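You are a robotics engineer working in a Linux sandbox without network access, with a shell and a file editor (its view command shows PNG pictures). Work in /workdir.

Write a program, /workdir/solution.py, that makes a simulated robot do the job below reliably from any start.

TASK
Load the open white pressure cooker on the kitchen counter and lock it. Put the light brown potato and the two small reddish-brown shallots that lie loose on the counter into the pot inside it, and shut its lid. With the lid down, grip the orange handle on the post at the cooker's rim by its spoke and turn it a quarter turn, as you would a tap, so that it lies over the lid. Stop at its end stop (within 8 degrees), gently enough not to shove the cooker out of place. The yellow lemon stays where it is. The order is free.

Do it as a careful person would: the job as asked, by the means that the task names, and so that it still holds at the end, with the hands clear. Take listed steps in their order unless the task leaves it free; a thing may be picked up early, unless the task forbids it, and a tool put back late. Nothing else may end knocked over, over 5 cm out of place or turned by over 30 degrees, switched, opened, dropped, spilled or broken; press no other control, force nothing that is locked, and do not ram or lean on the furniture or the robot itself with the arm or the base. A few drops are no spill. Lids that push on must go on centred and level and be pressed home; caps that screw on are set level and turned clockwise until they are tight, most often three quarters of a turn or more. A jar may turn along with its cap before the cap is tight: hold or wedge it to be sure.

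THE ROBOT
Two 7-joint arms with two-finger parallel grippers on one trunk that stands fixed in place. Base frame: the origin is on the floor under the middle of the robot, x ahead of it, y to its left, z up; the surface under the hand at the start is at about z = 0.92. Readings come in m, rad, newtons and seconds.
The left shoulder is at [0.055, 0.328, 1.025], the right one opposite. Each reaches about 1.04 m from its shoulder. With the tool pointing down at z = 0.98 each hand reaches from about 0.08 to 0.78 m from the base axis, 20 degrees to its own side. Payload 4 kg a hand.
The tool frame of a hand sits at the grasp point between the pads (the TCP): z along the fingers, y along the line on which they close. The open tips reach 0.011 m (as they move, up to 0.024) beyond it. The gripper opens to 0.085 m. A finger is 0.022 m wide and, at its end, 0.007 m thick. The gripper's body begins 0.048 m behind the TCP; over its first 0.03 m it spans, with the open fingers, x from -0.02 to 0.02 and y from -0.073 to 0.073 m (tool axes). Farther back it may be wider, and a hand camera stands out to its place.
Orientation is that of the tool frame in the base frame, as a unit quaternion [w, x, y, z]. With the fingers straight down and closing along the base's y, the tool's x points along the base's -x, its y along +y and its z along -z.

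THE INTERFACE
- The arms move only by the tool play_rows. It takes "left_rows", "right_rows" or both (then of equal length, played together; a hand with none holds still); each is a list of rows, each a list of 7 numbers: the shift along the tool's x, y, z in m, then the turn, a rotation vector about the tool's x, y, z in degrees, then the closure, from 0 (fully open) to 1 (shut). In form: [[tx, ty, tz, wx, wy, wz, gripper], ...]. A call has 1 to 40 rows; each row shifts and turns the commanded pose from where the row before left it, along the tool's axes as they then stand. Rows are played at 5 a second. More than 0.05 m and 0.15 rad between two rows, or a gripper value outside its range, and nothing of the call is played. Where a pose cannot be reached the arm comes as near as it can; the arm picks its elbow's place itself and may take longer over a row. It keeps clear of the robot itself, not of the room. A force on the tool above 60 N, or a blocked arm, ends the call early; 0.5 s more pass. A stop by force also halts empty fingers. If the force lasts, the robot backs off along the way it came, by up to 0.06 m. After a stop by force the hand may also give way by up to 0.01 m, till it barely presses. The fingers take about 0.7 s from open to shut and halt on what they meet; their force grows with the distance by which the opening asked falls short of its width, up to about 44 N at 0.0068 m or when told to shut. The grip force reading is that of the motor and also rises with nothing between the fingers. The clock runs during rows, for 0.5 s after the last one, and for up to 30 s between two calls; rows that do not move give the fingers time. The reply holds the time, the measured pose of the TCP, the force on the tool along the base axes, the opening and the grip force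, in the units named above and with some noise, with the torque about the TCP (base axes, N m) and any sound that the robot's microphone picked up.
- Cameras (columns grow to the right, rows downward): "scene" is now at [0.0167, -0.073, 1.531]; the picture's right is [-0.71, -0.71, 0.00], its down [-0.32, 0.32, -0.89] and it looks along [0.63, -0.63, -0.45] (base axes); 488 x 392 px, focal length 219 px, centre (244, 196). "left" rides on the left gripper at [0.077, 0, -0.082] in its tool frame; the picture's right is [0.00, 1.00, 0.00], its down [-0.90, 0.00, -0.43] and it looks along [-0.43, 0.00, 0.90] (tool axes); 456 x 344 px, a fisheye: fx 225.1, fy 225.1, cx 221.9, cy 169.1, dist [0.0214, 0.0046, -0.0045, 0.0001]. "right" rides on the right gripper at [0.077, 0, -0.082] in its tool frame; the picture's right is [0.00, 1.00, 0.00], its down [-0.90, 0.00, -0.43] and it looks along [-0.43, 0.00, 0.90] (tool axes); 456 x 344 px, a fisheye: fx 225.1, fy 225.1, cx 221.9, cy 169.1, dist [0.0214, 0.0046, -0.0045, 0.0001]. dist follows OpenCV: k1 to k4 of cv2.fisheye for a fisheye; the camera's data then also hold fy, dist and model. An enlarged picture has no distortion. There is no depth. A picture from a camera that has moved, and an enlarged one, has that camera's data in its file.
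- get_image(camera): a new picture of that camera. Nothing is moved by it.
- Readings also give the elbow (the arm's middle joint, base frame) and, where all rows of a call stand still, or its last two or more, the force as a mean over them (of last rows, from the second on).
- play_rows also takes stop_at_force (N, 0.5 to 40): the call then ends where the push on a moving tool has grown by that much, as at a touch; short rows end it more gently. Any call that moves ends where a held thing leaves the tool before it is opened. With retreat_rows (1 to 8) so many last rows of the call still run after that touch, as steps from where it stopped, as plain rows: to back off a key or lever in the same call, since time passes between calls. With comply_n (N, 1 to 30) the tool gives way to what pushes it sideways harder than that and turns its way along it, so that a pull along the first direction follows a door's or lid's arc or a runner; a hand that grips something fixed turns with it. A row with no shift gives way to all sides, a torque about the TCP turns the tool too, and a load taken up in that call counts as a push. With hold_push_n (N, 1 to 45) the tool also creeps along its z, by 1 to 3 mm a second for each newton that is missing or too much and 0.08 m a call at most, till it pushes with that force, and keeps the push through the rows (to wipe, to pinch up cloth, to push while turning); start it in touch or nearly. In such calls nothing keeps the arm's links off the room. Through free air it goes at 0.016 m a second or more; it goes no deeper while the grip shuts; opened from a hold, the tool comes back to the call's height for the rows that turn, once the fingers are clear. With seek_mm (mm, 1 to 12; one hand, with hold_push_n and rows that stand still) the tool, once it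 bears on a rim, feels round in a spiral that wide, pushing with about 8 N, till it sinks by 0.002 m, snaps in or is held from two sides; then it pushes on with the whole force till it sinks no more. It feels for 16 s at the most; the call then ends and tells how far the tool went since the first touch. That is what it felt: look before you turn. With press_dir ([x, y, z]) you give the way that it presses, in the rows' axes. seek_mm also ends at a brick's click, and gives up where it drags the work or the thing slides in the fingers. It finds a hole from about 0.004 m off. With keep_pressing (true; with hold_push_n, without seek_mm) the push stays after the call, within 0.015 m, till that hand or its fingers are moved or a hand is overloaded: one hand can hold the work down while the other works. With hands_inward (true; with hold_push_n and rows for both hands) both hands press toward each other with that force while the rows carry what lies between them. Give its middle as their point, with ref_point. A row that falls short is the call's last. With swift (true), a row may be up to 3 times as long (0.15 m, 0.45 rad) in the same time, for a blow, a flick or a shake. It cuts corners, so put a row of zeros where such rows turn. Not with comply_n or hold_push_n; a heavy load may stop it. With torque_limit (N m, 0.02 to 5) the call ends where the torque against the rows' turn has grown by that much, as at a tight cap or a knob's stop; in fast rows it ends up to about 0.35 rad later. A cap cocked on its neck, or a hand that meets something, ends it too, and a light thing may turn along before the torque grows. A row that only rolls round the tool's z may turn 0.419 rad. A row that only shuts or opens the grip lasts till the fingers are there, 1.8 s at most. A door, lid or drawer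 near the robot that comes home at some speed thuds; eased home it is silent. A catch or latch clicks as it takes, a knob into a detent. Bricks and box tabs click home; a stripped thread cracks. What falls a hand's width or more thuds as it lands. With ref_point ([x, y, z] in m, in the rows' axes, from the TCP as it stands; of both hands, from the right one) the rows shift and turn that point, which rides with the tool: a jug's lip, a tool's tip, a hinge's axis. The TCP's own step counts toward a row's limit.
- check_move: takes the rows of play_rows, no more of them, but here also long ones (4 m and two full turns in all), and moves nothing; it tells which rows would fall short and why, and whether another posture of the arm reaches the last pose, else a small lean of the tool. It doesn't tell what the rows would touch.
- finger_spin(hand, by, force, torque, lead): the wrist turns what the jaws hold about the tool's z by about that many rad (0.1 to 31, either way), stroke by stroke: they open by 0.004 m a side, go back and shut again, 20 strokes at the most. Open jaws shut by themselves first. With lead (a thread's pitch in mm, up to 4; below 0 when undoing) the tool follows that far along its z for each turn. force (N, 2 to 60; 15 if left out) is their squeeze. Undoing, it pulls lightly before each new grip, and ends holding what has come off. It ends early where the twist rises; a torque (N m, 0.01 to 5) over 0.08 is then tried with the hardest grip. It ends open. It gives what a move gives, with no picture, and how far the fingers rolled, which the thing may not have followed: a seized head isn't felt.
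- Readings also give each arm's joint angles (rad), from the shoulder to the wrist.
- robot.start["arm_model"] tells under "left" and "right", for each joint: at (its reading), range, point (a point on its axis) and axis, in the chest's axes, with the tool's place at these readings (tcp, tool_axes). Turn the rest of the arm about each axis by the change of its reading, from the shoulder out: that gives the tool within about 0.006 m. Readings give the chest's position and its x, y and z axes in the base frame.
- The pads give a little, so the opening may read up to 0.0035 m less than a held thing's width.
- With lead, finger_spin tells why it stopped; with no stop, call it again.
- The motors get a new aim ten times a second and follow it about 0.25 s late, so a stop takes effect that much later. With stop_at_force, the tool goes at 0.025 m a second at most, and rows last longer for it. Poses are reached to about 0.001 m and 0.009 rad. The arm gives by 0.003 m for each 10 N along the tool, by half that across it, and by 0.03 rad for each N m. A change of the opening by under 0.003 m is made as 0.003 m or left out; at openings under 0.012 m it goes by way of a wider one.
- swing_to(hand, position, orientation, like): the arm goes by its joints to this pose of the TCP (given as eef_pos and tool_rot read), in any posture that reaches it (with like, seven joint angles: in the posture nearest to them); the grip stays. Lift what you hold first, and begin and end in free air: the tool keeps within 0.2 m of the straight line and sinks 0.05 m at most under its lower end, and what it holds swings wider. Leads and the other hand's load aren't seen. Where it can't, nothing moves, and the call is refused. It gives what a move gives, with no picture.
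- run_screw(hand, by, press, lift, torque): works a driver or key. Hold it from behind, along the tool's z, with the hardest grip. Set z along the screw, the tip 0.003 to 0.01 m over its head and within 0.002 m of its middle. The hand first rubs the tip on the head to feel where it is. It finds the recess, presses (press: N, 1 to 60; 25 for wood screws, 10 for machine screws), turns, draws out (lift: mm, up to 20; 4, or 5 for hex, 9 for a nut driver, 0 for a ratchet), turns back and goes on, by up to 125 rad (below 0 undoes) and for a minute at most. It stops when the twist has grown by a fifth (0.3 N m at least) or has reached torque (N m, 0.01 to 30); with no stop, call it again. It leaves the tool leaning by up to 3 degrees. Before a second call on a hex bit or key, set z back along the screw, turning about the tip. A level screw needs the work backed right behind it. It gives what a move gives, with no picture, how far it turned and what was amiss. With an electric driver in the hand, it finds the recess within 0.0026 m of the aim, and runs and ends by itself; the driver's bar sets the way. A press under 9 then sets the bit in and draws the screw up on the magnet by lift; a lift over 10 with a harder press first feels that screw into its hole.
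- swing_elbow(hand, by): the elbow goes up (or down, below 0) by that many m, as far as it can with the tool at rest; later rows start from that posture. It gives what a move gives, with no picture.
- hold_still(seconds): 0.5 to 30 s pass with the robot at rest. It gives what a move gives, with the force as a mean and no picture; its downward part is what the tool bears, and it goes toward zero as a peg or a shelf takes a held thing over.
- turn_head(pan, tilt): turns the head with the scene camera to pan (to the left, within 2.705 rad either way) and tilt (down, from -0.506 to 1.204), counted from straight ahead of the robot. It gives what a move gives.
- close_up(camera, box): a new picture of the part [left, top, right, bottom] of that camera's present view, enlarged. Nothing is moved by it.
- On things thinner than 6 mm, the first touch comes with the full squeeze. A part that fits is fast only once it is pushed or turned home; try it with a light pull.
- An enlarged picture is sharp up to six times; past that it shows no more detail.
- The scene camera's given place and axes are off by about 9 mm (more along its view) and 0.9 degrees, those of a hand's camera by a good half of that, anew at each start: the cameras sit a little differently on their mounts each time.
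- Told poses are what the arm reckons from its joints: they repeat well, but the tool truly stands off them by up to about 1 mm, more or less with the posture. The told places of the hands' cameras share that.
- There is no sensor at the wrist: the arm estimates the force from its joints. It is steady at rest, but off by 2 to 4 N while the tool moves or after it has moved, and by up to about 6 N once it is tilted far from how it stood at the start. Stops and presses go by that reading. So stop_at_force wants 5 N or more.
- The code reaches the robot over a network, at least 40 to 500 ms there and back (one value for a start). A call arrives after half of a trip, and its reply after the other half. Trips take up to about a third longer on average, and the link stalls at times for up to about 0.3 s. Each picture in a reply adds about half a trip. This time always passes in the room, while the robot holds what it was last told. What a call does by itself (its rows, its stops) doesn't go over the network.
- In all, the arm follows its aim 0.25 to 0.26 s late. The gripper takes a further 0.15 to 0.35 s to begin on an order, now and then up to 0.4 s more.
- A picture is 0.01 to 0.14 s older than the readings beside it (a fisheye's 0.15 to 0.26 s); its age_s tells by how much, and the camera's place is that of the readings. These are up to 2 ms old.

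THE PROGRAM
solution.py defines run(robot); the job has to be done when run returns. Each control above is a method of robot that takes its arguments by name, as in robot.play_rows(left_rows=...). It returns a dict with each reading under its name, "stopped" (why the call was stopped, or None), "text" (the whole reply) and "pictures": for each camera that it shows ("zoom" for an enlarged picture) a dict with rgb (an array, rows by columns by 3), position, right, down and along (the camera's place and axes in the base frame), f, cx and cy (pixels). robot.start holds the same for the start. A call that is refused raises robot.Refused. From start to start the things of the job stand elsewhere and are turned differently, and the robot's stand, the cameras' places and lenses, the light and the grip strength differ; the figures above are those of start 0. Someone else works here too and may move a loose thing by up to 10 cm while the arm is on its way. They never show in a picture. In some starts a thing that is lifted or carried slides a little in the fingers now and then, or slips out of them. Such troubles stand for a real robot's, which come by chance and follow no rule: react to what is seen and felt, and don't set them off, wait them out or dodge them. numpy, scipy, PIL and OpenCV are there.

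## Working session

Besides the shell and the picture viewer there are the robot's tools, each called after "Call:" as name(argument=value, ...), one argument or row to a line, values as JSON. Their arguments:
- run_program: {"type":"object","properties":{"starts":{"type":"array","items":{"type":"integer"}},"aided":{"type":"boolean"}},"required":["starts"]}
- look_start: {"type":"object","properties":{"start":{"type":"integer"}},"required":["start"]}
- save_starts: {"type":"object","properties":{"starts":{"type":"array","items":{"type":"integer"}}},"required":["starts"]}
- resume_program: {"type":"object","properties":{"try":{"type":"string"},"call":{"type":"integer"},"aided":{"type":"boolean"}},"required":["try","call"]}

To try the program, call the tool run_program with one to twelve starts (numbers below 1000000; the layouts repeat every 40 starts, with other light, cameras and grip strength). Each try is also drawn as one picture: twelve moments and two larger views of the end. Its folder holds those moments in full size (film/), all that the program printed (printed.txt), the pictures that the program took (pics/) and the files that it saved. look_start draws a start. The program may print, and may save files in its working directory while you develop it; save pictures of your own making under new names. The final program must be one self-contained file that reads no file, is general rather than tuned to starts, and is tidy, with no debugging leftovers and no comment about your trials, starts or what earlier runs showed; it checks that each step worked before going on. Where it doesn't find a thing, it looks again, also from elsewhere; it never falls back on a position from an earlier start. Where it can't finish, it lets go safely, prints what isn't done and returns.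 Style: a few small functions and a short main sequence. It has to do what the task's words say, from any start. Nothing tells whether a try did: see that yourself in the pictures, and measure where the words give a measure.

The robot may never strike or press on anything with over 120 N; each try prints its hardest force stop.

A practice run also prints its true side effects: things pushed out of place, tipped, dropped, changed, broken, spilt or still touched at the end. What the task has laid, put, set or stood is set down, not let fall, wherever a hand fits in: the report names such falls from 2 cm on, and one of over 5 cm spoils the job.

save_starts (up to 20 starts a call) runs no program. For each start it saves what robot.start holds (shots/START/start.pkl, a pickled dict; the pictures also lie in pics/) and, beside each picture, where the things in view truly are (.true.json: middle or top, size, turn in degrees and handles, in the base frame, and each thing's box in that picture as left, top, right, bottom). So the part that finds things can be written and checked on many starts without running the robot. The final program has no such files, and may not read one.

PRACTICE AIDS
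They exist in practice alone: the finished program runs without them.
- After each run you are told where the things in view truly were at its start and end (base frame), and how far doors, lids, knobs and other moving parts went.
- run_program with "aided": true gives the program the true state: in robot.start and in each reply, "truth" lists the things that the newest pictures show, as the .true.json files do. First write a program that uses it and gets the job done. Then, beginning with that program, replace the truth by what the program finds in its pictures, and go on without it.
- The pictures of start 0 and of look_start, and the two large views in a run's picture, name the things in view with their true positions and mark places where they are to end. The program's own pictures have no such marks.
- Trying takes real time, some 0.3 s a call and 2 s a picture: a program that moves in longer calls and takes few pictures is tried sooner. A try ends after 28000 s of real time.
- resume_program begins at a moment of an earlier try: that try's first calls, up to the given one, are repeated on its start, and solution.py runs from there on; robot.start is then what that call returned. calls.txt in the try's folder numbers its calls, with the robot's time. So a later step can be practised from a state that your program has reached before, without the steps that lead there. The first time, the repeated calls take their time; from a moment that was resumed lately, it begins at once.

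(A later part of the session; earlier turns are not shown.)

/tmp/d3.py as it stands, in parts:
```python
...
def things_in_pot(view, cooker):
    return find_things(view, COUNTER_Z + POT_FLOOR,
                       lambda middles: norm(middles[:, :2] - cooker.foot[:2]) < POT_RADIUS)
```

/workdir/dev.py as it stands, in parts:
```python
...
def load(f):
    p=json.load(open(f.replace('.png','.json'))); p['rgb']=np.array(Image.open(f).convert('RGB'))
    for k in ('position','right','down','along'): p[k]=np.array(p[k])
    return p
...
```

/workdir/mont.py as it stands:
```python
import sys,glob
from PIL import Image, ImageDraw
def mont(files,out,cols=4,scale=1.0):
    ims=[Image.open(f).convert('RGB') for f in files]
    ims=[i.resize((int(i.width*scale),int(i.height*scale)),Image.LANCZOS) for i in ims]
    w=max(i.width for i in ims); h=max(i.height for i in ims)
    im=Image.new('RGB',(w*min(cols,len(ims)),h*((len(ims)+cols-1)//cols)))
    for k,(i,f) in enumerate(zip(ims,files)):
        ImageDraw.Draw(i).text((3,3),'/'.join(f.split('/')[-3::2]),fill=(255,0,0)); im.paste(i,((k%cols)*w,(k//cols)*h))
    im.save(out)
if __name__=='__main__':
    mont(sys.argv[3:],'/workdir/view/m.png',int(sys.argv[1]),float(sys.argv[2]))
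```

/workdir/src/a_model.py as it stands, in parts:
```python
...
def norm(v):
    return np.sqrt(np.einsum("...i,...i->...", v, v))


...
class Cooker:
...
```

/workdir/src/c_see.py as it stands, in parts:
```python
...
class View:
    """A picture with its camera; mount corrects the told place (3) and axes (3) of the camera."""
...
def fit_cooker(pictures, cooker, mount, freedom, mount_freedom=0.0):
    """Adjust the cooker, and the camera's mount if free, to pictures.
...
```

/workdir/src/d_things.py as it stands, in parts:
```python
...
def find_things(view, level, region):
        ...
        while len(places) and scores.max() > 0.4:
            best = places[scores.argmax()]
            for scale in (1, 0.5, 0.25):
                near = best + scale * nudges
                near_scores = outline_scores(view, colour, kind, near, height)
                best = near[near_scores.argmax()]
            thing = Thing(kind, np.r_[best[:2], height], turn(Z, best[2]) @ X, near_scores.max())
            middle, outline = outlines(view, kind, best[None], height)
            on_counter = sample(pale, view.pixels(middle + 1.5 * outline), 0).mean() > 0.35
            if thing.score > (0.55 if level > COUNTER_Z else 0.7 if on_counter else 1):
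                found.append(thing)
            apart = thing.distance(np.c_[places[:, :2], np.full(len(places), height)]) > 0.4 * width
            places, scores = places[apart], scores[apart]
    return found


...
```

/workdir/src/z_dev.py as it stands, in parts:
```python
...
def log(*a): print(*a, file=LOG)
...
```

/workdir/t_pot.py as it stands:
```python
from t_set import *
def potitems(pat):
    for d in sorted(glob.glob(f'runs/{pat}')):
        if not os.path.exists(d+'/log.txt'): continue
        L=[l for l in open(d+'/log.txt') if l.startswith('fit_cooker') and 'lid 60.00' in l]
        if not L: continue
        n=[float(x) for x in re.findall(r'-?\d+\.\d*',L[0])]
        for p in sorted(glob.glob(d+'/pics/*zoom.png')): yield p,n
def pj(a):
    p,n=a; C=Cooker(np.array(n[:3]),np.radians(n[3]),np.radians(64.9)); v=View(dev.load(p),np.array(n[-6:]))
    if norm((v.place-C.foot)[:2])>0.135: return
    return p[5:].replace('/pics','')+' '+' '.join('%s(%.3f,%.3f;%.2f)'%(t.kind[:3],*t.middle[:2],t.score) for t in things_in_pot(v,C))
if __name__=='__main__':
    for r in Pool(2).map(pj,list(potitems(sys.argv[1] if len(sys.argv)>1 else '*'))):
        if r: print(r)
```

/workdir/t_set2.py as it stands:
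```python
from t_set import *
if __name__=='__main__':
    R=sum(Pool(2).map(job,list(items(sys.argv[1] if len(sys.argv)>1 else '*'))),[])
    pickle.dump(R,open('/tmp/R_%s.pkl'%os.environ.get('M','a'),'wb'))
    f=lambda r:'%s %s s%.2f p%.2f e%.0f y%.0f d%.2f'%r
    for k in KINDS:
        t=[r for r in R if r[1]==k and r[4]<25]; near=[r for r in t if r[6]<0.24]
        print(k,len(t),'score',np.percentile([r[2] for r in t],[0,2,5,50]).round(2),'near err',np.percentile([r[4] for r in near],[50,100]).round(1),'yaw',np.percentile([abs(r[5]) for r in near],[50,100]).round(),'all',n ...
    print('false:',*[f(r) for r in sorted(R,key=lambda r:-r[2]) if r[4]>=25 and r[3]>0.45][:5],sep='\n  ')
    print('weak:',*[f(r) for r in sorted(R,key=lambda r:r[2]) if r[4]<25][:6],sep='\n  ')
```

Call:
run_program(
  starts=[120,121,127,128,131,132,135,136,138,141,143],
)

```text
start 120: the program ran to its end; ended at 364 s after 152 calls; force stops 0; side effects: none; picture: runs/022_start120/film.png
truly, at the start (base frame, m): potato middle [0.79, -0.401, 0.942], turned 164.0 degrees; cooker pot middle [0.566, -0.707, 1.041], turned 135.0 degrees; shallot middle [0.302, -0.493, 0.934], turned 102.0 degrees; shallot middle [0.56, -0.318, 0.934], turned -165.0 degrees; pressure cooker lid middle [0.491, -0.782, 1.304], turned to 64.9 degrees (shut 0.0, open 85.0); pressure cooker lid lock middle [0.429, -0.6, 1.183], turned to 0.0 degrees (shut 0.0, open 90.0); lemon middle [0.686, -0.224, 0.944]; pressure cooker middle [0.563, -0.71, 1.032], turned 135.0 degrees
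truly, at the end (base frame, m): potato middle [0.588, -0.702, 0.981], turned 96.0 degrees; shallot middle [0.571, -0.773, 0.972], turned -45.0 degrees; pressure cooker lid middle [0.566, -0.706, 1.161], turned to -0.0 degrees (shut 0.0, open 85.0); pressure cooker lid lock middle [0.458, -0.6, 1.183], turned to 90.0 degrees (shut 0.0, open 90.0); pressure cooker steam valve middle [0.559, -0.728, 1.199], slid to 0.0 (shut 0.0, open 0.02)
truly, parts that move: pressure cooker lid turns from 0 (shut) to 85 (open) degrees: 64.9 at the start, -0 to 64.9 on the way, -0 at the end; pressure cooker lid lock turns from 0 (shut) to 90 (open) degrees: 0 at the start, 0 to 90 on the way, 90 at the end; pressure cooker programme dial turns from 0 (shut) to 210 (open) degrees: 0 at the start, 0 to 0 on the way, 0 at the end; pressure cooker start button slides from 0 (shut) to 2 (open) mm: -0 at the start, -0 to -0 on the way, -0 at the end; pressure cooker steam valve slides from 0 (shut) to 20 (open) mm: 0 at the start, 0 to 0 on the way, 0 at the end
The cooker is loaded, shut and locked.

start 121: the program ran to its end; ended at 403 s after 142 calls; force stops 0; side effects: none; picture: runs/022_start121/film.png
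truly, at the start (base frame, m): potato middle [0.693, -0.402, 0.942], turned 55.0 degrees; cooker pot middle [0.601, -0.742, 1.041], turned 135.0 degrees; shallot middle [0.52, -0.344, 0.934], turned -103.0 degrees; shallot middle [0.62, -0.179, 0.934], turned -122.0 degrees; pressure cooker lid middle [0.526, -0.818, 1.304], turned to 64.9 degrees (shut 0.0, open 85.0); pressure cooker lid lock middle [0.465, -0.635, 1.183], turned to 0.0 degrees (shut 0.0, open 90.0); lemon middle [0.721, -0.259, 0.944]
truly, at the end (base frame, m): potato middle [0.598, -0.729, 0.981], turned -44.0 degrees; shallot middle [0.665, -0.759, 0.972], turned -160.0 degrees; shallot middle [0.556, -0.785, 0.973], turned -172.0 degrees; pressure cooker lid middle [0.602, -0.742, 1.161], turned to -0.0 degrees (shut 0.0, open 85.0); pressure cooker lid lock middle [0.494, -0.635, 1.183], turned to 90.0 degrees (shut 0.0, open 90.0); pressure cooker steam valve middle [0.594, -0.764, 1.199], slid to 0.0 (shut 0.0, open 0.02); rum bottle middle [0.141, -0.813, 1.496], turned 135.0 degrees; book middle [0.22, -0.899, 1.476], turned 135.0 degrees
truly, parts that move: pressure cooker lid turns from 0 (shut) to 85 (open) degrees: 64.9 at the start, -0 to 64.9 on the way, -0 at the end; pressure cooker lid lock turns from 0 (shut) to 90 (open) degrees: 0 at the start, 0 to 90 on the way, 90 at the end; pressure cooker programme dial turns from 0 (shut) to 210 (open) degrees: 0 at the start, 0 to 0 on the way, 0 at the end; pressure cooker start button slides from 0 (shut) to 2 (open) mm: -0 at the start, -0 to -0 on the way, -0 at the end; pressure cooker steam valve slides from 0 (shut) to 20 (open) mm: 0 at the start, 0 to 0 on the way, 0 at the end
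The cooker is loaded, shut and locked.

start 127: the program ran to its end; ended at 376 s after 156 calls; force stops 0; side effects: none; picture: runs/022_start127/film.png
truly, at the start (base frame, m): potato middle [0.896, -0.293, 0.942], turned -19.0 degrees; cooker pot middle [0.672, -0.672, 1.041], turned 135.0 degrees; shallot middle [0.587, -0.407, 0.934], turned 6.0 degrees; shallot middle [0.582, -0.221, 0.934], turned 39.0 degrees; pressure cooker lid middle [0.597, -0.747, 1.304], turned to 64.9 degrees (shut 0.0, open 85.0)
truly, at the end (base frame, m): potato middle [0.671, -0.667, 0.98], turned -88.0 degrees; shallot middle [0.639, -0.731, 0.972], turned 33.0 degrees; shallot middle [0.724, -0.696, 0.972], turned -7.0 degrees; pressure cooker lid middle [0.672, -0.671, 1.161], turned to -0.0 degrees (shut 0.0, open 85.0); pressure cooker lid lock middle [0.565, -0.565, 1.183], turned to 90.0 degrees (shut 0.0, open 90.0); pressure cooker steam valve middle [0.665, -0.693, 1.199], slid to 0.0 (shut 0.0, open 0.02); rum bottle middle [0.212, -0.742, 1.496], turned 135.0 degrees
truly, parts that move: pressure cooker lid turns from 0 (shut) to 85 (open) degrees: 64.9 at the start, -0 to 64.9 on the way, -0 at the end; pressure cooker lid lock turns from 0 (shut) to 90 (open) degrees: 0 at the start, 0 to 90 on the way, 90 at the end; pressure cooker programme dial turns from 0 (shut) to 210 (open) degrees: 0 at the start, 0 to 0 on the way, 0 at the end; pressure cooker start button slides from 0 (shut) to 2 (open) mm: -0 at the start, -0 to -0 on the way, -0 at the end; pressure cooker steam valve slides from 0 (shut) to 20 (open) mm: 0 at the start, 0 to 0 on the way, 0 at the end
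The cooker is loaded, shut and locked.

start 128: the program ran to its end; ended at 370 s after 158 calls; force stops 0; side effects: none; picture: runs/022_start128/film.png
truly, at the start (base frame, m): potato middle [0.614, -0.258, 0.942], turned 45.0 degrees; cooker pot middle [0.566, -0.707, 1.041], turned 135.0 degrees; shallot middle [0.492, -0.419, 0.934], turned -101.0 degrees; shallot middle [0.811, -0.371, 0.934], turned 155.0 degrees; pressure cooker lid middle [0.491, -0.782, 1.304], turned to 64.9 degrees (shut 0.0, open 85.0); pressure cooker lid lock middle [0.429, -0.6, 1.183], turned to 0.0 degrees (shut 0.0, open 90.0); lemon middle [0.686, -0.224, 0.944]; pressure cooker programme dial middle [0.697, -0.576, 1.045], turned to 0.0 degrees (shut 0.0, open 210.0); pressure cooker middle [0.563, -0.71, 1.032], turned 135.0 degrees
truly, at the end (base frame, m): potato middle [0.563, -0.689, 0.981], turned -63.0 degrees; shallot middle [0.542, -0.756, 0.972], turned 95.0 degrees; pressure cooker lid middle [0.566, -0.706, 1.161], turned to -0.0 degrees (shut 0.0, open 85.0); pressure cooker lid lock middle [0.459, -0.6, 1.183], turned to 90.0 degrees (shut 0.0, open 90.0); pressure cooker steam valve middle [0.559, -0.728, 1.199], slid to 0.0 (shut 0.0, open 0.02); rum bottle middle [0.106, -0.778, 1.496], turned 135.0 degrees; book middle [0.185, -0.863, 1.476], turned 135.0 degrees; book middle [0.206, -0.885, 1.478], turned 135.0 degrees
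truly, parts that move: pressure cooker lid turns from 0 (shut) to 85 (open) degrees: 64.9 at the start, -0 to 64.9 on the way, -0 at the end; pressure cooker lid lock turns from 0 (shut) to 90 (open) degrees: 0 at the start, 0 to 90 on the way, 90 at the end; pressure cooker programme dial turns from 0 (shut) to 210 (open) degrees: 0 at the start, 0 to 0 on the way, 0 at the end; pressure cooker start button slides from 0 (shut) to 2 (open) mm: -0 at the start, -0 to -0 on the way, -0 at the end; pressure cooker steam valve slides from 0 (shut) to 20 (open) mm: 0 at the start, 0 to 0 on the way, 0 at the end
The cooker is loaded, shut and locked.

start 131: the program ran to its end; ended at 371 s after 156 calls; force stops 0; side effects: none; picture: runs/022_start131/film.png
truly, at the start (base frame, m): potato middle [0.788, -0.388, 0.942], turned -21.0 degrees; cooker pot middle [0.566, -0.707, 1.041], turned 135.0 degrees; shallot middle [0.445, -0.504, 0.934], turned 4.0 degrees; shallot middle [0.581, -0.185, 0.934], turned -51.0 degrees; pressure cooker lid middle [0.491, -0.782, 1.304], turned to 64.9 degrees (shut 0.0, open 85.0); pressure cooker lid lock middle [0.429, -0.6, 1.183], turned to 0.0 degrees (shut 0.0, open 90.0); lemon middle [0.686, -0.224, 0.944]; pressure cooker middle [0.563, -0.71, 1.032], turned 135.0 degrees
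truly, at the end (base frame, m): potato middle [0.574, -0.694, 0.981], turned -135.0 degrees; shallot middle [0.537, -0.759, 0.972], turned -112.0 degrees; pressure cooker lid middle [0.566, -0.706, 1.161], turned to -0.0 degrees (shut 0.0, open 85.0); pressure cooker lid lock middle [0.458, -0.6, 1.183], turned to 90.0 degrees (shut 0.0, open 90.0); pressure cooker steam valve middle [0.559, -0.728, 1.199], slid to 0.0 (shut 0.0, open 0.02); rum bottle middle [0.106, -0.778, 1.496], turned 135.0 degrees
truly, parts that move: pressure cooker lid turns from 0 (shut) to 85 (open) degrees: 64.9 at the start, -0 to 64.9 on the way, -0 at the end; pressure cooker lid lock turns from 0 (shut) to 90 (open) degrees: 0 at the start, 0 to 90 on the way, 90 at the end; pressure cooker programme dial turns from 0 (shut) to 210 (open) degrees: 0 at the start, 0 to 0 on the way, 0 at the end; pressure cooker start button slides from 0 (shut) to 2 (open) mm: -0 at the start, -0 to -0 on the way, -0 at the end; pressure cooker steam valve slides from 0 (shut) to 20 (open) mm: 0 at the start, 0 to 0 on the way, 0 at the end
The cooker is loaded, shut and locked.

start 132: the program ran to its end; ended at 392 s after 153 calls; force stops 0; side effects: none; picture: runs/022_start132/film.png
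truly, at the start (base frame, m): potato middle [0.8, -0.449, 0.942], turned 19.0 degrees; cooker pot middle [0.601, -0.672, 1.041], turned 135.0 degrees; shallot middle [0.475, -0.354, 0.934], turned 14.0 degrees; shallot middle [0.874, -0.377, 0.934], turned 18.0 degrees; pressure cooker lid middle [0.526, -0.747, 1.304], turned to 64.9 degrees (shut 0.0, open 85.0); pressure cooker lid lock middle [0.465, -0.565, 1.183], turned to 0.0 degrees (shut 0.0, open 90.0); pressure cooker middle [0.598, -0.675, 1.032], turned 135.0 degrees; lemon middle [0.721, -0.188, 0.944]
truly, at the end (base frame, m): potato middle [0.595, -0.648, 0.981], turned -65.0 degrees; shallot middle [0.548, -0.705, 0.972], turned 17.0 degrees; shallot middle [0.614, -0.723, 0.972], turned -42.0 degrees; pressure cooker lid middle [0.602, -0.671, 1.161], turned to -0.0 degrees (shut 0.0, open 85.0); pressure cooker lid lock middle [0.494, -0.565, 1.183], turned to 90.0 degrees (shut 0.0, open 90.0); pressure cooker steam valve middle [0.594, -0.693, 1.199], slid to 0.0 (shut 0.0, open 0.02); rum bottle middle [0.141, -0.742, 1.496], turned 135.0 degrees
truly, parts that move: pressure cooker lid turns from 0 (shut) to 85 (open) degrees: 64.9 at the start, -0 to 64.9 on the way, -0 at the end; pressure cooker lid lock turns from 0 (shut) to 90 (open) degrees: 0 at the start, 0 to 90 on the way, 90 at the end; pressure cooker programme dial turns from 0 (shut) to 210 (open) degrees: 0 at the start, 0 to 0 on the way, 0 at the end; pressure cooker start button slides from 0 (shut) to 2 (open) mm: -0 at the start, -0 to -0 on the way, -0 at the end; pressure cooker steam valve slides from 0 (shut) to 20 (open) mm: 0 at the start, 0 to 0 on the way, 0 at the end
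The cooker is loaded, shut and locked.

start 135: the program ran to its end; ended at 372 s after 152 calls; force stops 0; side effects: none; picture: runs/022_start135/film.png
truly, at the start (base frame, m): potato middle [0.66, -0.311, 0.942], turned 21.0 degrees; cooker pot middle [0.601, -0.672, 1.041], turned 135.0 degrees; shallot middle [0.388, -0.392, 0.934], turned -25.0 degrees; shallot middle [0.571, -0.231, 0.934], turned 61.0 degrees; pressure cooker lid middle [0.526, -0.747, 1.304], turned to 64.9 degrees (shut 0.0, open 85.0); pressure cooker lid lock middle [0.465, -0.565, 1.183], turned to 0.0 degrees (shut 0.0, open 90.0); pressure cooker middle [0.598, -0.675, 1.032], turned 135.0 degrees; lemon middle [0.721, -0.188, 0.944]
truly, at the end (base frame, m): potato middle [0.611, -0.663, 0.98], turned -82.0 degrees; shallot middle [0.659, -0.697, 0.972], turned -7.0 degrees; pressure cooker lid middle [0.602, -0.671, 1.161], turned to -0.0 degrees (shut 0.0, open 85.0); pressure cooker lid lock middle [0.494, -0.565, 1.183], turned to 90.0 degrees (shut 0.0, open 90.0); pressure cooker steam valve middle [0.594, -0.693, 1.199], slid to 0.0 (shut 0.0, open 0.02); rum bottle middle [0.141, -0.742, 1.496], turned 135.0 degrees; book middle [0.22, -0.828, 1.476], turned 135.0 degrees; book middle [0.241, -0.849, 1.478], turned 135.0 degrees
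truly, parts that move: pressure cooker lid turns from 0 (shut) to 85 (open) degrees: 64.9 at the start, -0 to 64.9 on the way, -0 at the end; pressure cooker lid lock turns from 0 (shut) to 90 (open) degrees: 0 at the start, 0 to 90 on the way, 90 at the end; pressure cooker programme dial turns from 0 (shut) to 210 (open) degrees: 0 at the start, 0 to 0 on the way, 0 at the end; pressure cooker start button slides from 0 (shut) to 2 (open) mm: -0 at the start, -0 to -0 on the way, -0 at the end; pressure cooker steam valve slides from 0 (shut) to 20 (open) mm: 0 at the start, 0 to 0 on the way, 0 at the end
The cooker is loaded, shut and locked.

start 136: the program ran to its end; ended at 414 s after 163 calls; force stops 0; side effects: none; picture: runs/022_start136/film.png
truly, at the start (base frame, m): potato middle [0.842, -0.344, 0.942], turned -17.0 degrees; cooker pot middle [0.636, -0.636, 1.041], turned 135.0 degrees; shallot middle [0.655, -0.109, 0.934], turned 13.0 degrees; shallot middle [0.721, -0.325, 0.934], turned 15.0 degrees; pressure cooker lid middle [0.561, -0.712, 1.304], turned to 64.9 degrees (shut 0.0, open 85.0); pressure cooker lid lock middle [0.5, -0.529, 1.183], turned to 0.0 degrees (shut 0.0, open 90.0); pressure cooker middle [0.634, -0.639, 1.032], turned 135.0 degrees; pressure cooker start button middle [0.759, -0.514, 0.998], slid to -0.0 (shut 0.0, open 0.002)
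truly, at the end (base frame, m): potato middle [0.636, -0.629, 0.98], turned -36.0 degrees; shallot middle [0.702, -0.652, 0.972], turned -151.0 degrees; shallot middle [0.625, -0.698, 0.972], turned 58.0 degrees; pressure cooker lid middle [0.637, -0.636, 1.161], turned to -0.0 degrees (shut 0.0, open 85.0); pressure cooker lid lock middle [0.529, -0.529, 1.183], turned to 90.0 degrees (shut 0.0, open 90.0); pressure cooker steam valve middle [0.629, -0.657, 1.199], slid to 0.0 (shut 0.0, open 0.02); rum bottle middle [0.177, -0.707, 1.496], turned 135.0 degrees
truly, parts that move: pressure cooker lid turns from 0 (shut) to 85 (open) degrees: 64.9 at the start, -0 to 64.9 on the way, -0 at the end; pressure cooker lid lock turns from 0 (shut) to 90 (open) degrees: 0 at the start, 0 to 90 on the way, 90 at the end; pressure cooker start button slides from 0 (shut) to 2 (open) mm: -0 at the start, -0 to -0 on the way, -0 at the end; pressure cooker programme dial turns from 0 (shut) to 210 (open) degrees: 0 at the start, 0 to 0 on the way, 0 at the end; pressure cooker steam valve slides from 0 (shut) to 20 (open) mm: 0 at the start, 0 to 0 on the way, 0 at the end
The cooker is loaded, shut and locked.

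start 138: the program ran to its end; ended at 409 s after 149 calls; force stops 0; side effects: none; picture: runs/022_start138/film.png
truly, at the start (base frame, m): potato middle [0.899, -0.307, 0.942], turned -8.0 degrees; cooker pot middle [0.672, -0.672, 1.041], turned 135.0 degrees; shallot middle [0.682, -0.114, 0.934], turned -134.0 degrees; shallot middle [0.481, -0.335, 0.934], turned 63.0 degrees; pressure cooker lid middle [0.597, -0.747, 1.304], turned to 64.9 degrees (shut 0.0, open 85.0); pressure cooker lid lock middle [0.536, -0.565, 1.183], turned to 0.0 degrees (shut 0.0, open 90.0)
truly, at the end (base frame, m): shallot middle [0.736, -0.67, 0.973], turned 31.0 degrees; shallot middle [0.643, -0.717, 0.972], turned -156.0 degrees; pressure cooker lid middle [0.673, -0.671, 1.161], turned to -0.0 degrees (shut 0.0, open 85.0); pressure cooker lid lock middle [0.565, -0.565, 1.183], turned to 90.0 degrees (shut 0.0, open 90.0); pressure cooker steam valve middle [0.665, -0.693, 1.199], slid to 0.0 (shut 0.0, open 0.02); rum bottle middle [0.212, -0.742, 1.496], turned 135.0 degrees
truly, parts that move: pressure cooker lid turns from 0 (shut) to 85 (open) degrees: 64.9 at the start, -0 to 64.9 on the way, -0 at the end; pressure cooker lid lock turns from 0 (shut) to 90 (open) degrees: 0 at the start, 0 to 90 on the way, 90 at the end; pressure cooker programme dial turns from 0 (shut) to 210 (open) degrees: 0 at the start, 0 to 0 on the way, 0 at the end; pressure cooker start button slides from 0 (shut) to 2 (open) mm: -0 at the start, -0 to -0 on the way, -0 at the end; pressure cooker steam valve slides from 0 (shut) to 20 (open) mm: 0 at the start, 0 to 0 on the way, 0 at the end
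The cooker is loaded, shut and locked.

start 141: the program ran to its end; ended at 370 s after 150 calls; force stops 0; side effects: none; picture: runs/022_start141/film.png
truly, at the start (base frame, m): potato middle [0.796, -0.308, 0.942], turned -154.0 degrees; cooker pot middle [0.601, -0.672, 1.041], turned 135.0 degrees; shallot middle [0.621, -0.16, 0.934], turned -10.0 degrees; shallot middle [0.714, -0.279, 0.934], turned 119.0 degrees; pressure cooker lid middle [0.526, -0.747, 1.304], turned to 64.9 degrees (shut 0.0, open 85.0); pressure cooker lid lock middle [0.465, -0.565, 1.183], turned to 0.0 degrees (shut 0.0, open 90.0); pressure cooker middle [0.598, -0.675, 1.032], turned 135.0 degrees; lemon middle [0.721, -0.188, 0.944]
truly, at the end (base frame, m): potato middle [0.604, -0.653, 0.981], turned 114.0 degrees; shallot middle [0.554, -0.716, 0.972], turned 57.0 degrees; shallot middle [0.666, -0.693, 0.972], turned 20.0 degrees; pressure cooker lid middle [0.602, -0.671, 1.161], turned to -0.0 degrees (shut 0.0, open 85.0); pressure cooker lid lock middle [0.494, -0.565, 1.183], turned to 90.0 degrees (shut 0.0, open 90.0); pressure cooker steam valve middle [0.594, -0.693, 1.199], slid to 0.0 (shut 0.0, open 0.02); rum bottle middle [0.141, -0.742, 1.496], turned 135.0 degrees; book middle [0.22, -0.828, 1.476], turned 135.0 degrees
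truly, parts that move: pressure cooker lid turns from 0 (shut) to 85 (open) degrees: 64.9 at the start, -0 to 64.9 on the way, -0 at the end; pressure cooker lid lock turns from 0 (shut) to 90 (open) degrees: 0 at the start, 0 to 90 on the way, 90 at the end; pressure cooker programme dial turns from 0 (shut) to 210 (open) degrees: 0 at the start, 0 to 0 on the way, 0 at the end; pressure cooker start button slides from 0 (shut) to 2 (open) mm: -0 at the start, -0 to -0 on the way, -0 at the end; pressure cooker steam valve slides from 0 (shut) to 20 (open) mm: 0 at the start, 0 to 0 on the way, 0 at the end
The cooker is loaded, shut and locked.

start 143: the program ran to its end; ended at 355 s after 151 calls; force stops 0; side effects: none; picture: runs/022_start143/film.png
truly, at the start (base frame, m): potato middle [0.8, -0.419, 0.942], turned -118.0 degrees; cooker pot middle [0.566, -0.707, 1.041], turned 135.0 degrees; shallot middle [0.48, -0.248, 0.934], turned 37.0 degrees; shallot middle [0.642, -0.297, 0.934], turned 161.0 degrees; pressure cooker lid middle [0.491, -0.782, 1.304], turned to 64.9 degrees (shut 0.0, open 85.0); pressure cooker lid lock middle [0.429, -0.6, 1.183], turned to 0.0 degrees (shut 0.0, open 90.0); lemon middle [0.686, -0.224, 0.944]; pressure cooker middle [0.563, -0.71, 1.032], turned 135.0 degrees
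truly, at the end (base frame, m): potato middle [0.568, -0.697, 0.98], turned 94.0 degrees; shallot middle [0.627, -0.741, 0.972], turned -154.0 degrees; shallot middle [0.512, -0.741, 0.973], turned 174.0 degrees; pressure cooker lid middle [0.566, -0.706, 1.161], turned to -0.0 degrees (shut 0.0, open 85.0); pressure cooker lid lock middle [0.459, -0.6, 1.183], turned to 90.0 degrees (shut 0.0, open 90.0); pressure cooker steam valve middle [0.559, -0.728, 1.199], slid to 0.0 (shut 0.0, open 0.02)
truly, parts that move: pressure cooker lid turns from 0 (shut) to 85 (open) degrees: 64.9 at the start, -0 to 64.9 on the way, -0 at the end; pressure cooker lid lock turns from 0 (shut) to 90 (open) degrees: 0 at the start, 0 to 90 on the way, 90 at the end; pressure cooker programme dial turns from 0 (shut) to 210 (open) degrees: 0 at the start, 0 to 0 on the way, 0 at the end; pressure cooker start button slides from 0 (shut) to 2 (open) mm: -0 at the start, -0 to -0 on the way, -0 at the end; pressure cooker steam valve slides from 0 (shut) to 20 (open) mm: 0 at the start, 0 to 0 on the way, 0 at the end
The cooker is loaded, shut and locked.
```

```bash
cd /workdir; python3 dg.py 022 | sed 's/ yaw -\?0 roll -\?0//; s/ \[[^]]*\] gap/ gap/' | cut -c1-220
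```

```text
022_start120 Fmax 12 SPOT f311 lid64.7/0.74 
  sha(0.304,-0.494,94;0.94) tilt 0 gap 0.064 f28 set z0.989 f67 pot[s.97] 
  sha(0.550,-0.319,-4;0.78) tilt 0 gap 0.153 f37 set z0.989 f70 pot[s.90 s.94] 
  pot(0.796,-0.402,-17;0.81) yaw 1 roll -1 tilt 27 gap 0.062 f41 set z0.987 f70 pot[s.90 s.94 p.91] 
   !! #120 t296 play_ n34 {'stop_at_force': 14} p[ 0.6355 -0.6313  1.2272] F[ 5. -3. 10.] T[ 0.1 -0.1  0. ] w0.0140  heard: thud
   lid-0.2/0.56 f16/46/0 [F3] f16/46/90
022_start121 Fmax 12 SPOT f324 lid64.7/0.67 
  sha(0.520,-0.346,73;0.79) tilt 0 gap 0.147 f36 set z0.987 f70 pot[s.99] 
  sha(0.619,-0.182,60;0.74) tilt 0 gap 0.344 f17 set z0.989 f66 pot[s.92 s.99] 
  pot(0.688,-0.403,43;0.93) tilt 7 gap 0.109 f47 set z0.987 f67 pot[s.95 s.99 p.98] [F12] lid-0.2/0.54 f16/46/0 [F7] f16/46/90
022_start127 Fmax 11 SPOT f300 lid64.5/0.67 
  sha(0.583,-0.220,43;0.86) tilt 0 gap 0.219 f32 set z0.990 f52 pot[s.94] 
  sha(0.586,-0.406,11;0.86) tilt 0 gap 0.043 f21 set z0.990 f43 pot[s.98 s.98] 
  pot(0.888,-0.291,-19;0.90) tilt 33 gap 0.161 f43 set z0.990 f70 pot[s.94 s.95 p.97] [F11] lid-0.5/0.53 f15/45/0 [F7] f16/45/90
022_start128 Fmax 10 SPOT f294 lid64.7/0.68 
  sha(0.495,-0.421,73;0.88) tilt 2 gap 0.046 f28 set z0.991 f47 pot[s.97] 
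  sha(0.800,-0.374,43;0.76) yaw -1 roll 0 tilt 25 gap 0.054 !! pick -> False 
  sha(0.812,-0.372,154;0.94) tilt 18 gap 0.141 f30 set z0.988 f30 pot[s.99 s.89] 
  pot(0.621,-0.267,36;0.97) tilt 3 gap 0.216 !! pick -> False 
  pot(0.615,-0.260,36;0.96) tilt 4 gap 0.222 f27 set z0.986 f27 pot[s.99 s.90 p.96] [F10] lid-0.7/0.56 f14/45/0 [F4] f13/45/91
022_start131 Fmax 12 SPOT f330 lid64.5/0.78 
  sha(0.582,-0.187,141;0.95) tilt 0 gap 0.297 f31 set z0.988 f70 pot[s.99] 
  sha(0.445,-0.504,6;0.90) yaw 3 roll -0 tilt 24 gap 0.019 f47 set z0.988 f69 pot[s.95 s.89] 
  pot(0.779,-0.388,159;0.94) tilt 15 gap 0.107 f32 set z0.987 f72 pot[s.93 s.87 p.98] [F12] lid-0.2/0.55 f16/46/0 [F3] f16/46/90
022_start132 Fmax 14 SPOT f309 lid64.7/0.72 
  sha(0.879,-0.374,13;0.93) tilt 28 gap 0.090 f36 set z0.989 f64 pot[s.96] 
  sha(0.479,-0.353,13;0.87) tilt 0 gap 0.094 f20 set z0.989 f52 pot[s.97 s.98] 
  pot(0.802,-0.445,17;0.72) yaw -0 roll 1 tilt 19 gap 0.020 f45 set z0.987 f70 pot[s.96 s.97 p.99] #120:F14 [F10] lid0.0/0.51 f16/45/0 [F9] f16/45/90
022_start135 Fmax 13 SPOT f297 lid64.7/0.64 
  sha(0.572,-0.231,60;0.84) tilt 0 gap 0.198 f29 set z0.988 f67 pot[s.97] 
  sha(0.391,-0.392,154;0.72) tilt 0 gap 0.074 f22 set z0.988 f55 pot[s.90 s.99] 
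  pot(0.655,-0.311,6;0.94) tilt 5 gap 0.127 f42 set z0.987 f66 pot[s.85 s.97 p.94] [F13] lid-0.7/0.51 f15/46/0 [F5] f14/46/90
022_start136 Fmax 7 SPOT f320 lid64.7/0.75 
  sha(0.654,-0.108,6;0.92) tilt 4 gap 0.257 f14 set z0.990 f67 pot[s.99] 
  sha(0.720,-0.324,-4;0.95) tilt 6 gap 0.083 !! pick -> False 
  sha(0.721,-0.324,17;0.95) tilt 6 gap 0.078 f34 set z0.987 f65 pot[s.96 s.99] 
  pot(0.838,-0.340,152;0.94) tilt 25 gap 0.081 f47 set z0.990 f73 pot[s.99 s.99 p.99] 
   !! #131 t344 play_ n34 {'stop_at_force': 14} p[ 0.7056 -0.5605  1.2281] F[ 4. -2.  5.] T[-0.2  0.  -0. ] w0.0140 stopped in row 34 (right hand): the force on the tool changed by as much as was asked; the heard: thud
   lid0.0/0.53 f16/46/0 [F4] f16/46/90
022_start138 Fmax 9 SPOT f314 lid64.7/0.76 
  sha(0.484,-0.333,64;0.93) tilt 0 gap 0.119 f18 set z0.989 f66 pot[s.94] 
  sha(0.683,-0.114,43;0.75) tilt 6 gap 0.273 f32 set z0.989 f70 pot[s.95 s.98] 
  pot(0.892,-0.301,161;0.93) tilt 34 gap 0.152 f45 set z0.988 f69 pot[s.94 s.97 p.98] [F9] lid-0.2/0.55 f16/46/0 [F9] f16/46/90
022_start141 Fmax 12 SPOT f317 lid64.7/0.71 
  sha(0.715,-0.281,109;0.82) yaw -2 roll -1 tilt 14 gap 0.168 f20 set z0.988 f66 pot[s.99] 
  sha(0.622,-0.163,159;0.79) tilt 0 gap 0.279 f20 set z0.987 f64 pot[s.97 s.99] 
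  pot(0.797,-0.308,21;0.94) tilt 18 gap 0.132 f46 set z0.988 f70 pot[s.99 s.96 p.99] [F12] lid-0.5/0.57 f12/45/0 [F7] f13/45/91
022_start143 Fmax 11 SPOT f316 lid64.7/0.72 
  sha(0.643,-0.299,161;0.84) yaw -1 roll -0 tilt 5 gap 0.030 f21 set z0.989 f67 pot[s.97] 
  sha(0.480,-0.250,32;0.79) tilt 0 gap 0.160 f16 set z0.989 f70 pot[s.96 s.96] 
  pot(0.797,-0.416,60;0.85) yaw -3 roll 3 tilt 30 gap 0.020 f43 set z0.989 f64 pot[s.98 s.95 p1.00] [F11] lid-0.5/0.53 f15/45/0 [F7] f13/45/91
```

```bash
cd /workdir && export OMP_NUM_THREADS=1 OPENBLAS_NUM_THREADS=1; sed 's/            on_counter = sample(pale, view.pixels(middle + 1.5 \* outline), 0).mean() > 0.35/            thing.share = sample(pale, view.pixels(middle + 1.5 * outline), 0).mean(); on_counter = thing.share > 0.2/; s/0.7 if on_counter/0.45 if on_counter/' src/d_things.py > /tmp/d3.py; M=n D=/tmp/d3.py python3 t_set2.py '02[02]*' >/dev/null; python3 - <<'EOF'
import pickle,numpy as np
f=lambda r:'%s %s s%.2f p%.2f e%.0f y%.0f d%.2f'%r
R=pickle.load(open(f'/tmp/R_n.pkl','rb'))
print('false:',*[f(r) for r in sorted(R,key=lambda r:-r[2]) if r[4]>=25 and r[3]>0.3][:12],sep='\n  ')
print('weak:',*[f(r) for r in sorted(R,key=lambda r:r[2]) if r[4]<25 and r[1]=='shallot'][:12],sep='\n  ')
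print('weak:',*[f(r) for r in sorted(R,key=lambda r:r[2]) if r[4]<25 and r[1]=='potato' and '005' not in r[0]][:8],sep='\n  ')
print('lowshare:',*[f(r) for r in sorted(R,key=lambda r:r[3]) if r[4]<25 and r[2]>0.7][:6],sep='\n  ')
EOF
ls runs/022_start128/pics/*.png | xargs -n1 basename | tr '\n' ' '
```

```text
false:
  022_start128/121_right.png shallot s0.78 p0.37 e218 y73 d0.29
  022_start128/126_right.png shallot s0.77 p0.33 e222 y84 d0.28
  022_start132/093_right.png shallot s0.72 p0.34 e99 y-59 d0.25
  022_start131/090_right.png lemon s0.71 p0.75 e30 y59 d0.48
  020_start46/031_right.png shallot s0.69 p0.69 e462 y-88 d0.62
  022_start121/051_right.png shallot s0.68 p0.30 e153 y-23 d0.24
  022_start136/041_right.png shallot s0.66 p0.58 e522 y54 d0.61
  020_start49/052_right.png shallot s0.66 p0.30 e83 y-74 d0.26
  022_start135/186_right.png shallot s0.66 p0.33 e195 y-1 d0.55
  022_start121/178_right.png shallot s0.65 p0.33 e371 y62 d0.55
  022_start128/192_right.png shallot s0.63 p0.40 e330 y58 d0.56
  022_start141/186_right.png shallot s0.63 p0.30 e514 y-18 d0.55
weak:
  022_start131/057_right.png shallot s0.57 p0.83 e23 y-81 d0.40
  020_start60/005_right.png shallot s0.71 p1.00 e1 y-7 d0.61
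  022_start135/047_right.png shallot s0.72 p1.00 e3 y-1 d0.40
  022_start128/005_right.png shallot s0.72 p1.00 e3 y-3 d0.63
  022_start128/043_right.png shallot s0.72 p1.00 e4 y1 d0.59
  022_start121/043_right.png shallot s0.74 p0.68 e3 y2 d0.50
  022_start132/093_right.png shallot s0.75 p1.00 e3 y-3 d0.21
  022_start138/054_right.png shallot s0.75 p0.68 e1 y-3 d0.51
  022_start127/005_right.png shallot s0.76 p1.00 e3 y0 d0.50
  022_start128/050_right.png shallot s0.76 p0.96 e9 y66 d0.40
  020_start50/051_right.png shallot s0.76 p0.78 e0 y-10 d0.30
  022_start120/048_right.png shallot s0.78 p0.65 e10 y-19 d0.40
weak:
  020_start53/053_right.png potato s0.49 p0.45 e22 y-55 d0.29
  022_start127/060_right.png potato s0.64 p0.79 e18 y-13 d0.40
  022_start136/098_right.png potato s0.70 p0.71 e19 y-32 d0.20
  022_start132/061_right.png potato s0.72 p0.79 e4 y-2 d0.22
  020_start60/066_right.png potato s0.78 p0.62 e1 y-21 d0.25
  022_start120/043_right.png potato s0.81 p0.75 e6 y-1 d0.58
  022_start128/043_right.png potato s0.83 p0.83 e7 y6 d0.47
  022_start141/048_right.png potato s0.83 p1.00 e1 y-7 d0.55
lowshare:
  020_start49/177_right.png lemon s0.84 p0.56 e14 y34 d0.60
  020_start45/097_right.png lemon s0.78 p0.58 e4 y8 d0.25
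  020_start60/096_right.png lemon s0.73 p0.58 e11 y-33 d0.30
  022_start120/048_right.png shallot s0.91 p0.62 e4 y-10 d0.21
  020_start46/084_right.png shallot s0.82 p0.62 e1 y-4 d0.21
  020_start60/066_right.png potato s0.78 p0.62 e1 y-21 d0.25
000_left.png 000_right.png 000_scene.png 005_right.png 008_right.png 009_zoom.png 016_right.png 017_zoom.png 020_right.png 021_zoom.png 028_right.png 029_zoom.png 036_right.png 037_zoom.png 043_right.png 050_right.png 063_right.png 075_right.png 076_zoom.png 084_right.png 093_right.png 104_right.png 113_right.png 114_zoom.png 121_right.png 126_right.png 136_right.png 144_right.png 145_zoom.png 163_right.png 164_zoom.png 174_right.png 175_zoom.png 185_right.png 186_zoom.png 192_right.png 
```

```bash
cd /workdir && python3 mont.py 3 1.0 runs/022_start128/pics/050_right.png runs/022_start128/pics/121_right.png runs/022_start128/pics/114_zoom.png runs/022_start132/pics/093_right.png runs/022_start135/pics/047_right.png runs/022_start132/pics/061_right.png; python3 -c "
from PIL import Image
i=Image.open('view/m.png'); print(i.size)"
```

```text
(1368, 912)
```

View /workdir/view/m.png

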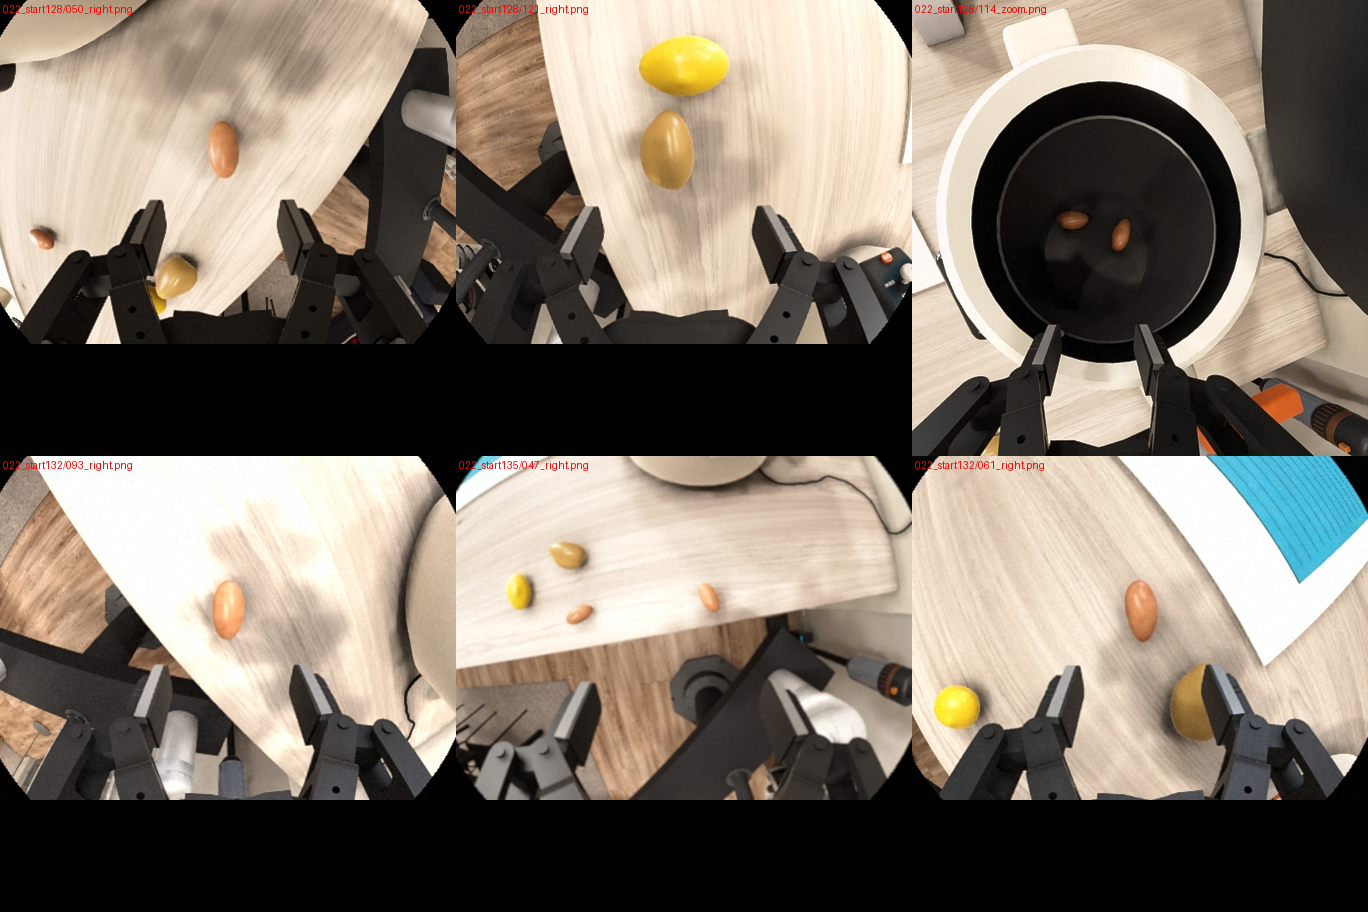

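```bash
cd /workdir && export OMP_NUM_THREADS=1 OPENBLAS_NUM_THREADS=1; sed -i 's/0.45 if on_counter/0.4 if on_counter/' /tmp/d3.py; M=n D=/tmp/d3.py python3 t_set2.py '*' >/dev/null; python3 - <<'EOF'
import pickle,numpy as np
f=lambda r:'%s %s s%.2f p%.2f e%.0f y%.0f d%.2f'%r+' = %.2f'%g(r)
g=lambda r:r[2]+0.5*r[3]
R=pickle.load(open(f'/tmp/R_n.pkl','rb'))
print('false:',*[f(r) for r in sorted(R,key=lambda r:-g(r)) if r[4]>=25 ][:14],sep='\n  ')
print('weak:',*[f(r) for r in sorted(R,key=g) if r[4]<25 and r[1]=='shallot'][:7],sep='\n  ')
print('weak:',*[f(r) for r in sorted(R,key=g) if r[4]<15 and r[1]=='potato' and '005' not in r[0]][:7],sep='\n  ')
EOF
cat > t_rim.py <<'EOF'
from t_pot import *
def rj(a):
    p,n=a; C=Cooker(np.array(n[:3]),np.radians(n[3]),np.radians(64.9)); pic=dev.load(p); v=View(pic,np.array(n[-6:]))
    if norm((v.place-C.foot)[:2])>0.135 or not things_in_pot(v,C): return
    r=[]
    for fz in (0,0.005):
        F,_,k=fit_cooker([pic],C,np.array(n[-6:]),[0.01,0.01,fz,0,0]); r+=[k,*((F.foot-C.foot)*1000).round(1)]
    return p[5:].replace('/pics',''),r
if __name__=='__main__':
    R=[r for r in Pool(2).map(rj,list(potitems('02[02]*'))) if r]
    for r in sorted(R,key=lambda r:r[1][0])[:8]: print(r[0],*r[1])
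    A=np.array([r[1] for r in R]); print(A.min(0),A.max(0))
EOF
python3 t_rim.py
```

```text
false:
  021_start60/176_right.png potato s0.96 p1.00 e216 y-28 d0.43 = 1.46
  021_start46/077_right.png shallot s0.96 p1.00 e53 y15 d0.21 = 1.46
  021_start60/181_right.png potato s0.95 p1.00 e220 y-28 d0.21 = 1.45
  021_start46/072_right.png shallot s0.94 p1.00 e53 y15 d0.21 = 1.44
  021_start46/163_right.png potato s0.91 p0.89 e95 y80 d0.40 = 1.35
  021_start46/169_right.png potato s0.88 p0.92 e94 y78 d0.20 = 1.34
  021_start49/154_right.png potato s0.92 p0.79 e87 y-31 d0.52 = 1.31
  021_start49/159_right.png potato s0.88 p0.88 e88 y-33 d0.23 = 1.31
  022_start138/059_right.png potato s0.62 p1.00 e38 y47 d0.46 = 1.12
  022_start131/090_right.png lemon s0.71 p0.75 e30 y59 d0.48 = 1.09
  016_start37/059_right.png potato s0.70 p0.71 e34 y-45 d0.41 = 1.06
  020_start46/031_right.png shallot s0.69 p0.69 e462 y-88 d0.62 = 1.04
  019_start43/032_right.png shallot s0.64 p0.67 e627 y-12 d0.63 = 0.98
  022_start128/121_right.png shallot s0.78 p0.37 e218 y73 d0.29 = 0.96
weak:
  022_start131/057_right.png shallot s0.57 p0.83 e23 y-81 d0.40 = 0.99
  019_start62/060_right.png shallot s0.68 p0.62 e14 y53 d0.31 = 0.99
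  022_start121/043_right.png shallot s0.74 p0.68 e3 y2 d0.50 = 1.08
  022_start138/054_right.png shallot s0.75 p0.68 e1 y-3 d0.51 = 1.09
  022_start120/048_right.png shallot s0.78 p0.65 e10 y-19 d0.40 = 1.10
  021_start46/107_right.png shallot s0.81 p0.62 e2 y-4 d0.21 = 1.12
  020_start46/084_right.png shallot s0.82 p0.62 e1 y-4 d0.21 = 1.13
weak:
  014_start13/124_right.png potato s0.50 p0.34 e14 y-66 d0.58 = 0.67
  014_start31/080_right.png potato s0.56 p0.57 e7 y2 d0.64 = 0.85
  021_start46/055_right.png potato s0.63 p0.58 e11 y-47 d0.24 = 0.92
  014_start31/170_right.png potato s0.71 p0.62 e6 y7 d0.64 = 1.02
  021_start60/083_right.png potato s0.72 p0.62 e5 y-32 d0.24 = 1.03
  021_start60/071_right.png potato s0.78 p0.62 e1 y-19 d0.25 = 1.09
  020_start60/066_right.png potato s0.78 p0.62 e1 y-21 d0.25 = 1.09
022_start128/114_zoom.png 26 2.1 -0.2 0.0 70 -0.1 0.3 -3.3
022_start128/145_zoom.png 27 2.3 -0.4 0.0 69 0.0 0.1 -3.3
020_start53/105_zoom.png 42 0.6 1.2 0.0 66 0.2 -0.6 -1.6
022_start127/117_zoom.png 45 0.8 -1.7 0.0 67 0.4 0.0 1.5
020_start53/074_zoom.png 46 -0.9 -0.3 0.0 67 0.1 -1.0 -1.4
020_start53/133_zoom.png 46 1.6 0.1 0.0 75 0.4 -0.7 -1.6
022_start128/076_zoom.png 47 -0.9 0.6 0.0 67 -0.1 0.4 -1.2
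022_start127/087_zoom.png 53 0.7 -1.5 0.0 67 0.5 0.0 1.2
[26.  -1.  -1.7  0.  65.  -0.6 -1.  -3.3] [74.   2.3  1.2  0.  75.   0.8  0.5  1.5]
```

```bash
cd /workdir && export OMP_NUM_THREADS=1 OPENBLAS_NUM_THREADS=1; cat > t_rim2.py <<'EOF'
from t_pot import *
def it(pat):
    for d in sorted(glob.glob(f'runs/{pat}')):
        L=[l for l in open(d+'/log.txt') if l.startswith('fit_cooker') and 'lid 60.00' in l]
        n=[float(x) for x in re.findall(r'-?\d+\.\d*',L[0])]
        P=sorted(glob.glob(d+'/pics/*.png')); ids={int(os.path.basename(p)[:3]) for p in P if 'zoom' in p}
        for p in P:
            i=int(os.path.basename(p)[:3])
            if 'right' in p and i>40 and i+1 not in ids: yield p,n
def rj(a):
    p,n=a; C=Cooker(np.array(n[:3]),np.radians(n[3]),np.radians(64.9)); pic=dev.load(p); v=View(pic,np.array(n[-6:]))
    if norm((v.place-C.foot)[:2])>0.22 or v.place[2]<1.2: return
    r=[]
    for fz in (0,0.002):
        F,_,k=fit_cooker([pic],C,np.array(n[-6:]),[0.01,0.01,fz,0,0]); r+=[k,*((F.foot-C.foot)*1000).round(1)]
    return p[5:].replace('/pics',''),r
if __name__=='__main__':
    R=[r for r in Pool(2).map(rj,list(it('02[02]*'))) if r]
    for r in sorted(R,key=lambda r:r[1][0])[:5]: print(r[0],*r[1])
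    A=np.array([r[1] for r in R]); print(len(A),A.min(0),A.max(0))
EOF
python3 t_rim2.py; sed -i 's/(0,0.005)/(0,0.002)/' t_rim.py; python3 t_rim.py | tail -1
```

```text
022_start136/079_right.png 14 1.9 -1.8 0.0 16 0.8 -0.9 1.6
022_start143/095_right.png 16 0.1 -0.2 0.0 17 0.8 -0.9 -1.0
022_start121/095_right.png 17 0.1 0.0 0.0 17 0.2 0.1 0.0
020_start60/108_right.png 18 3.0 0.2 0.0 21 0.1 -0.6 1.6
022_start138/073_right.png 18 0.1 -0.0 0.0 18 -0.0 -0.3 -0.2
59 [14.  -1.3 -2.2  0.  16.  -1.4 -1.9 -3.8] [58.   3.3  2.6  0.  59.   1.7  0.8  1.6]
[26.  -1.  -1.7  0.  65.  -0.6 -1.  -3.3] [74.   2.3  1.2  0.  75.   0.8  0.5  1.5]
```

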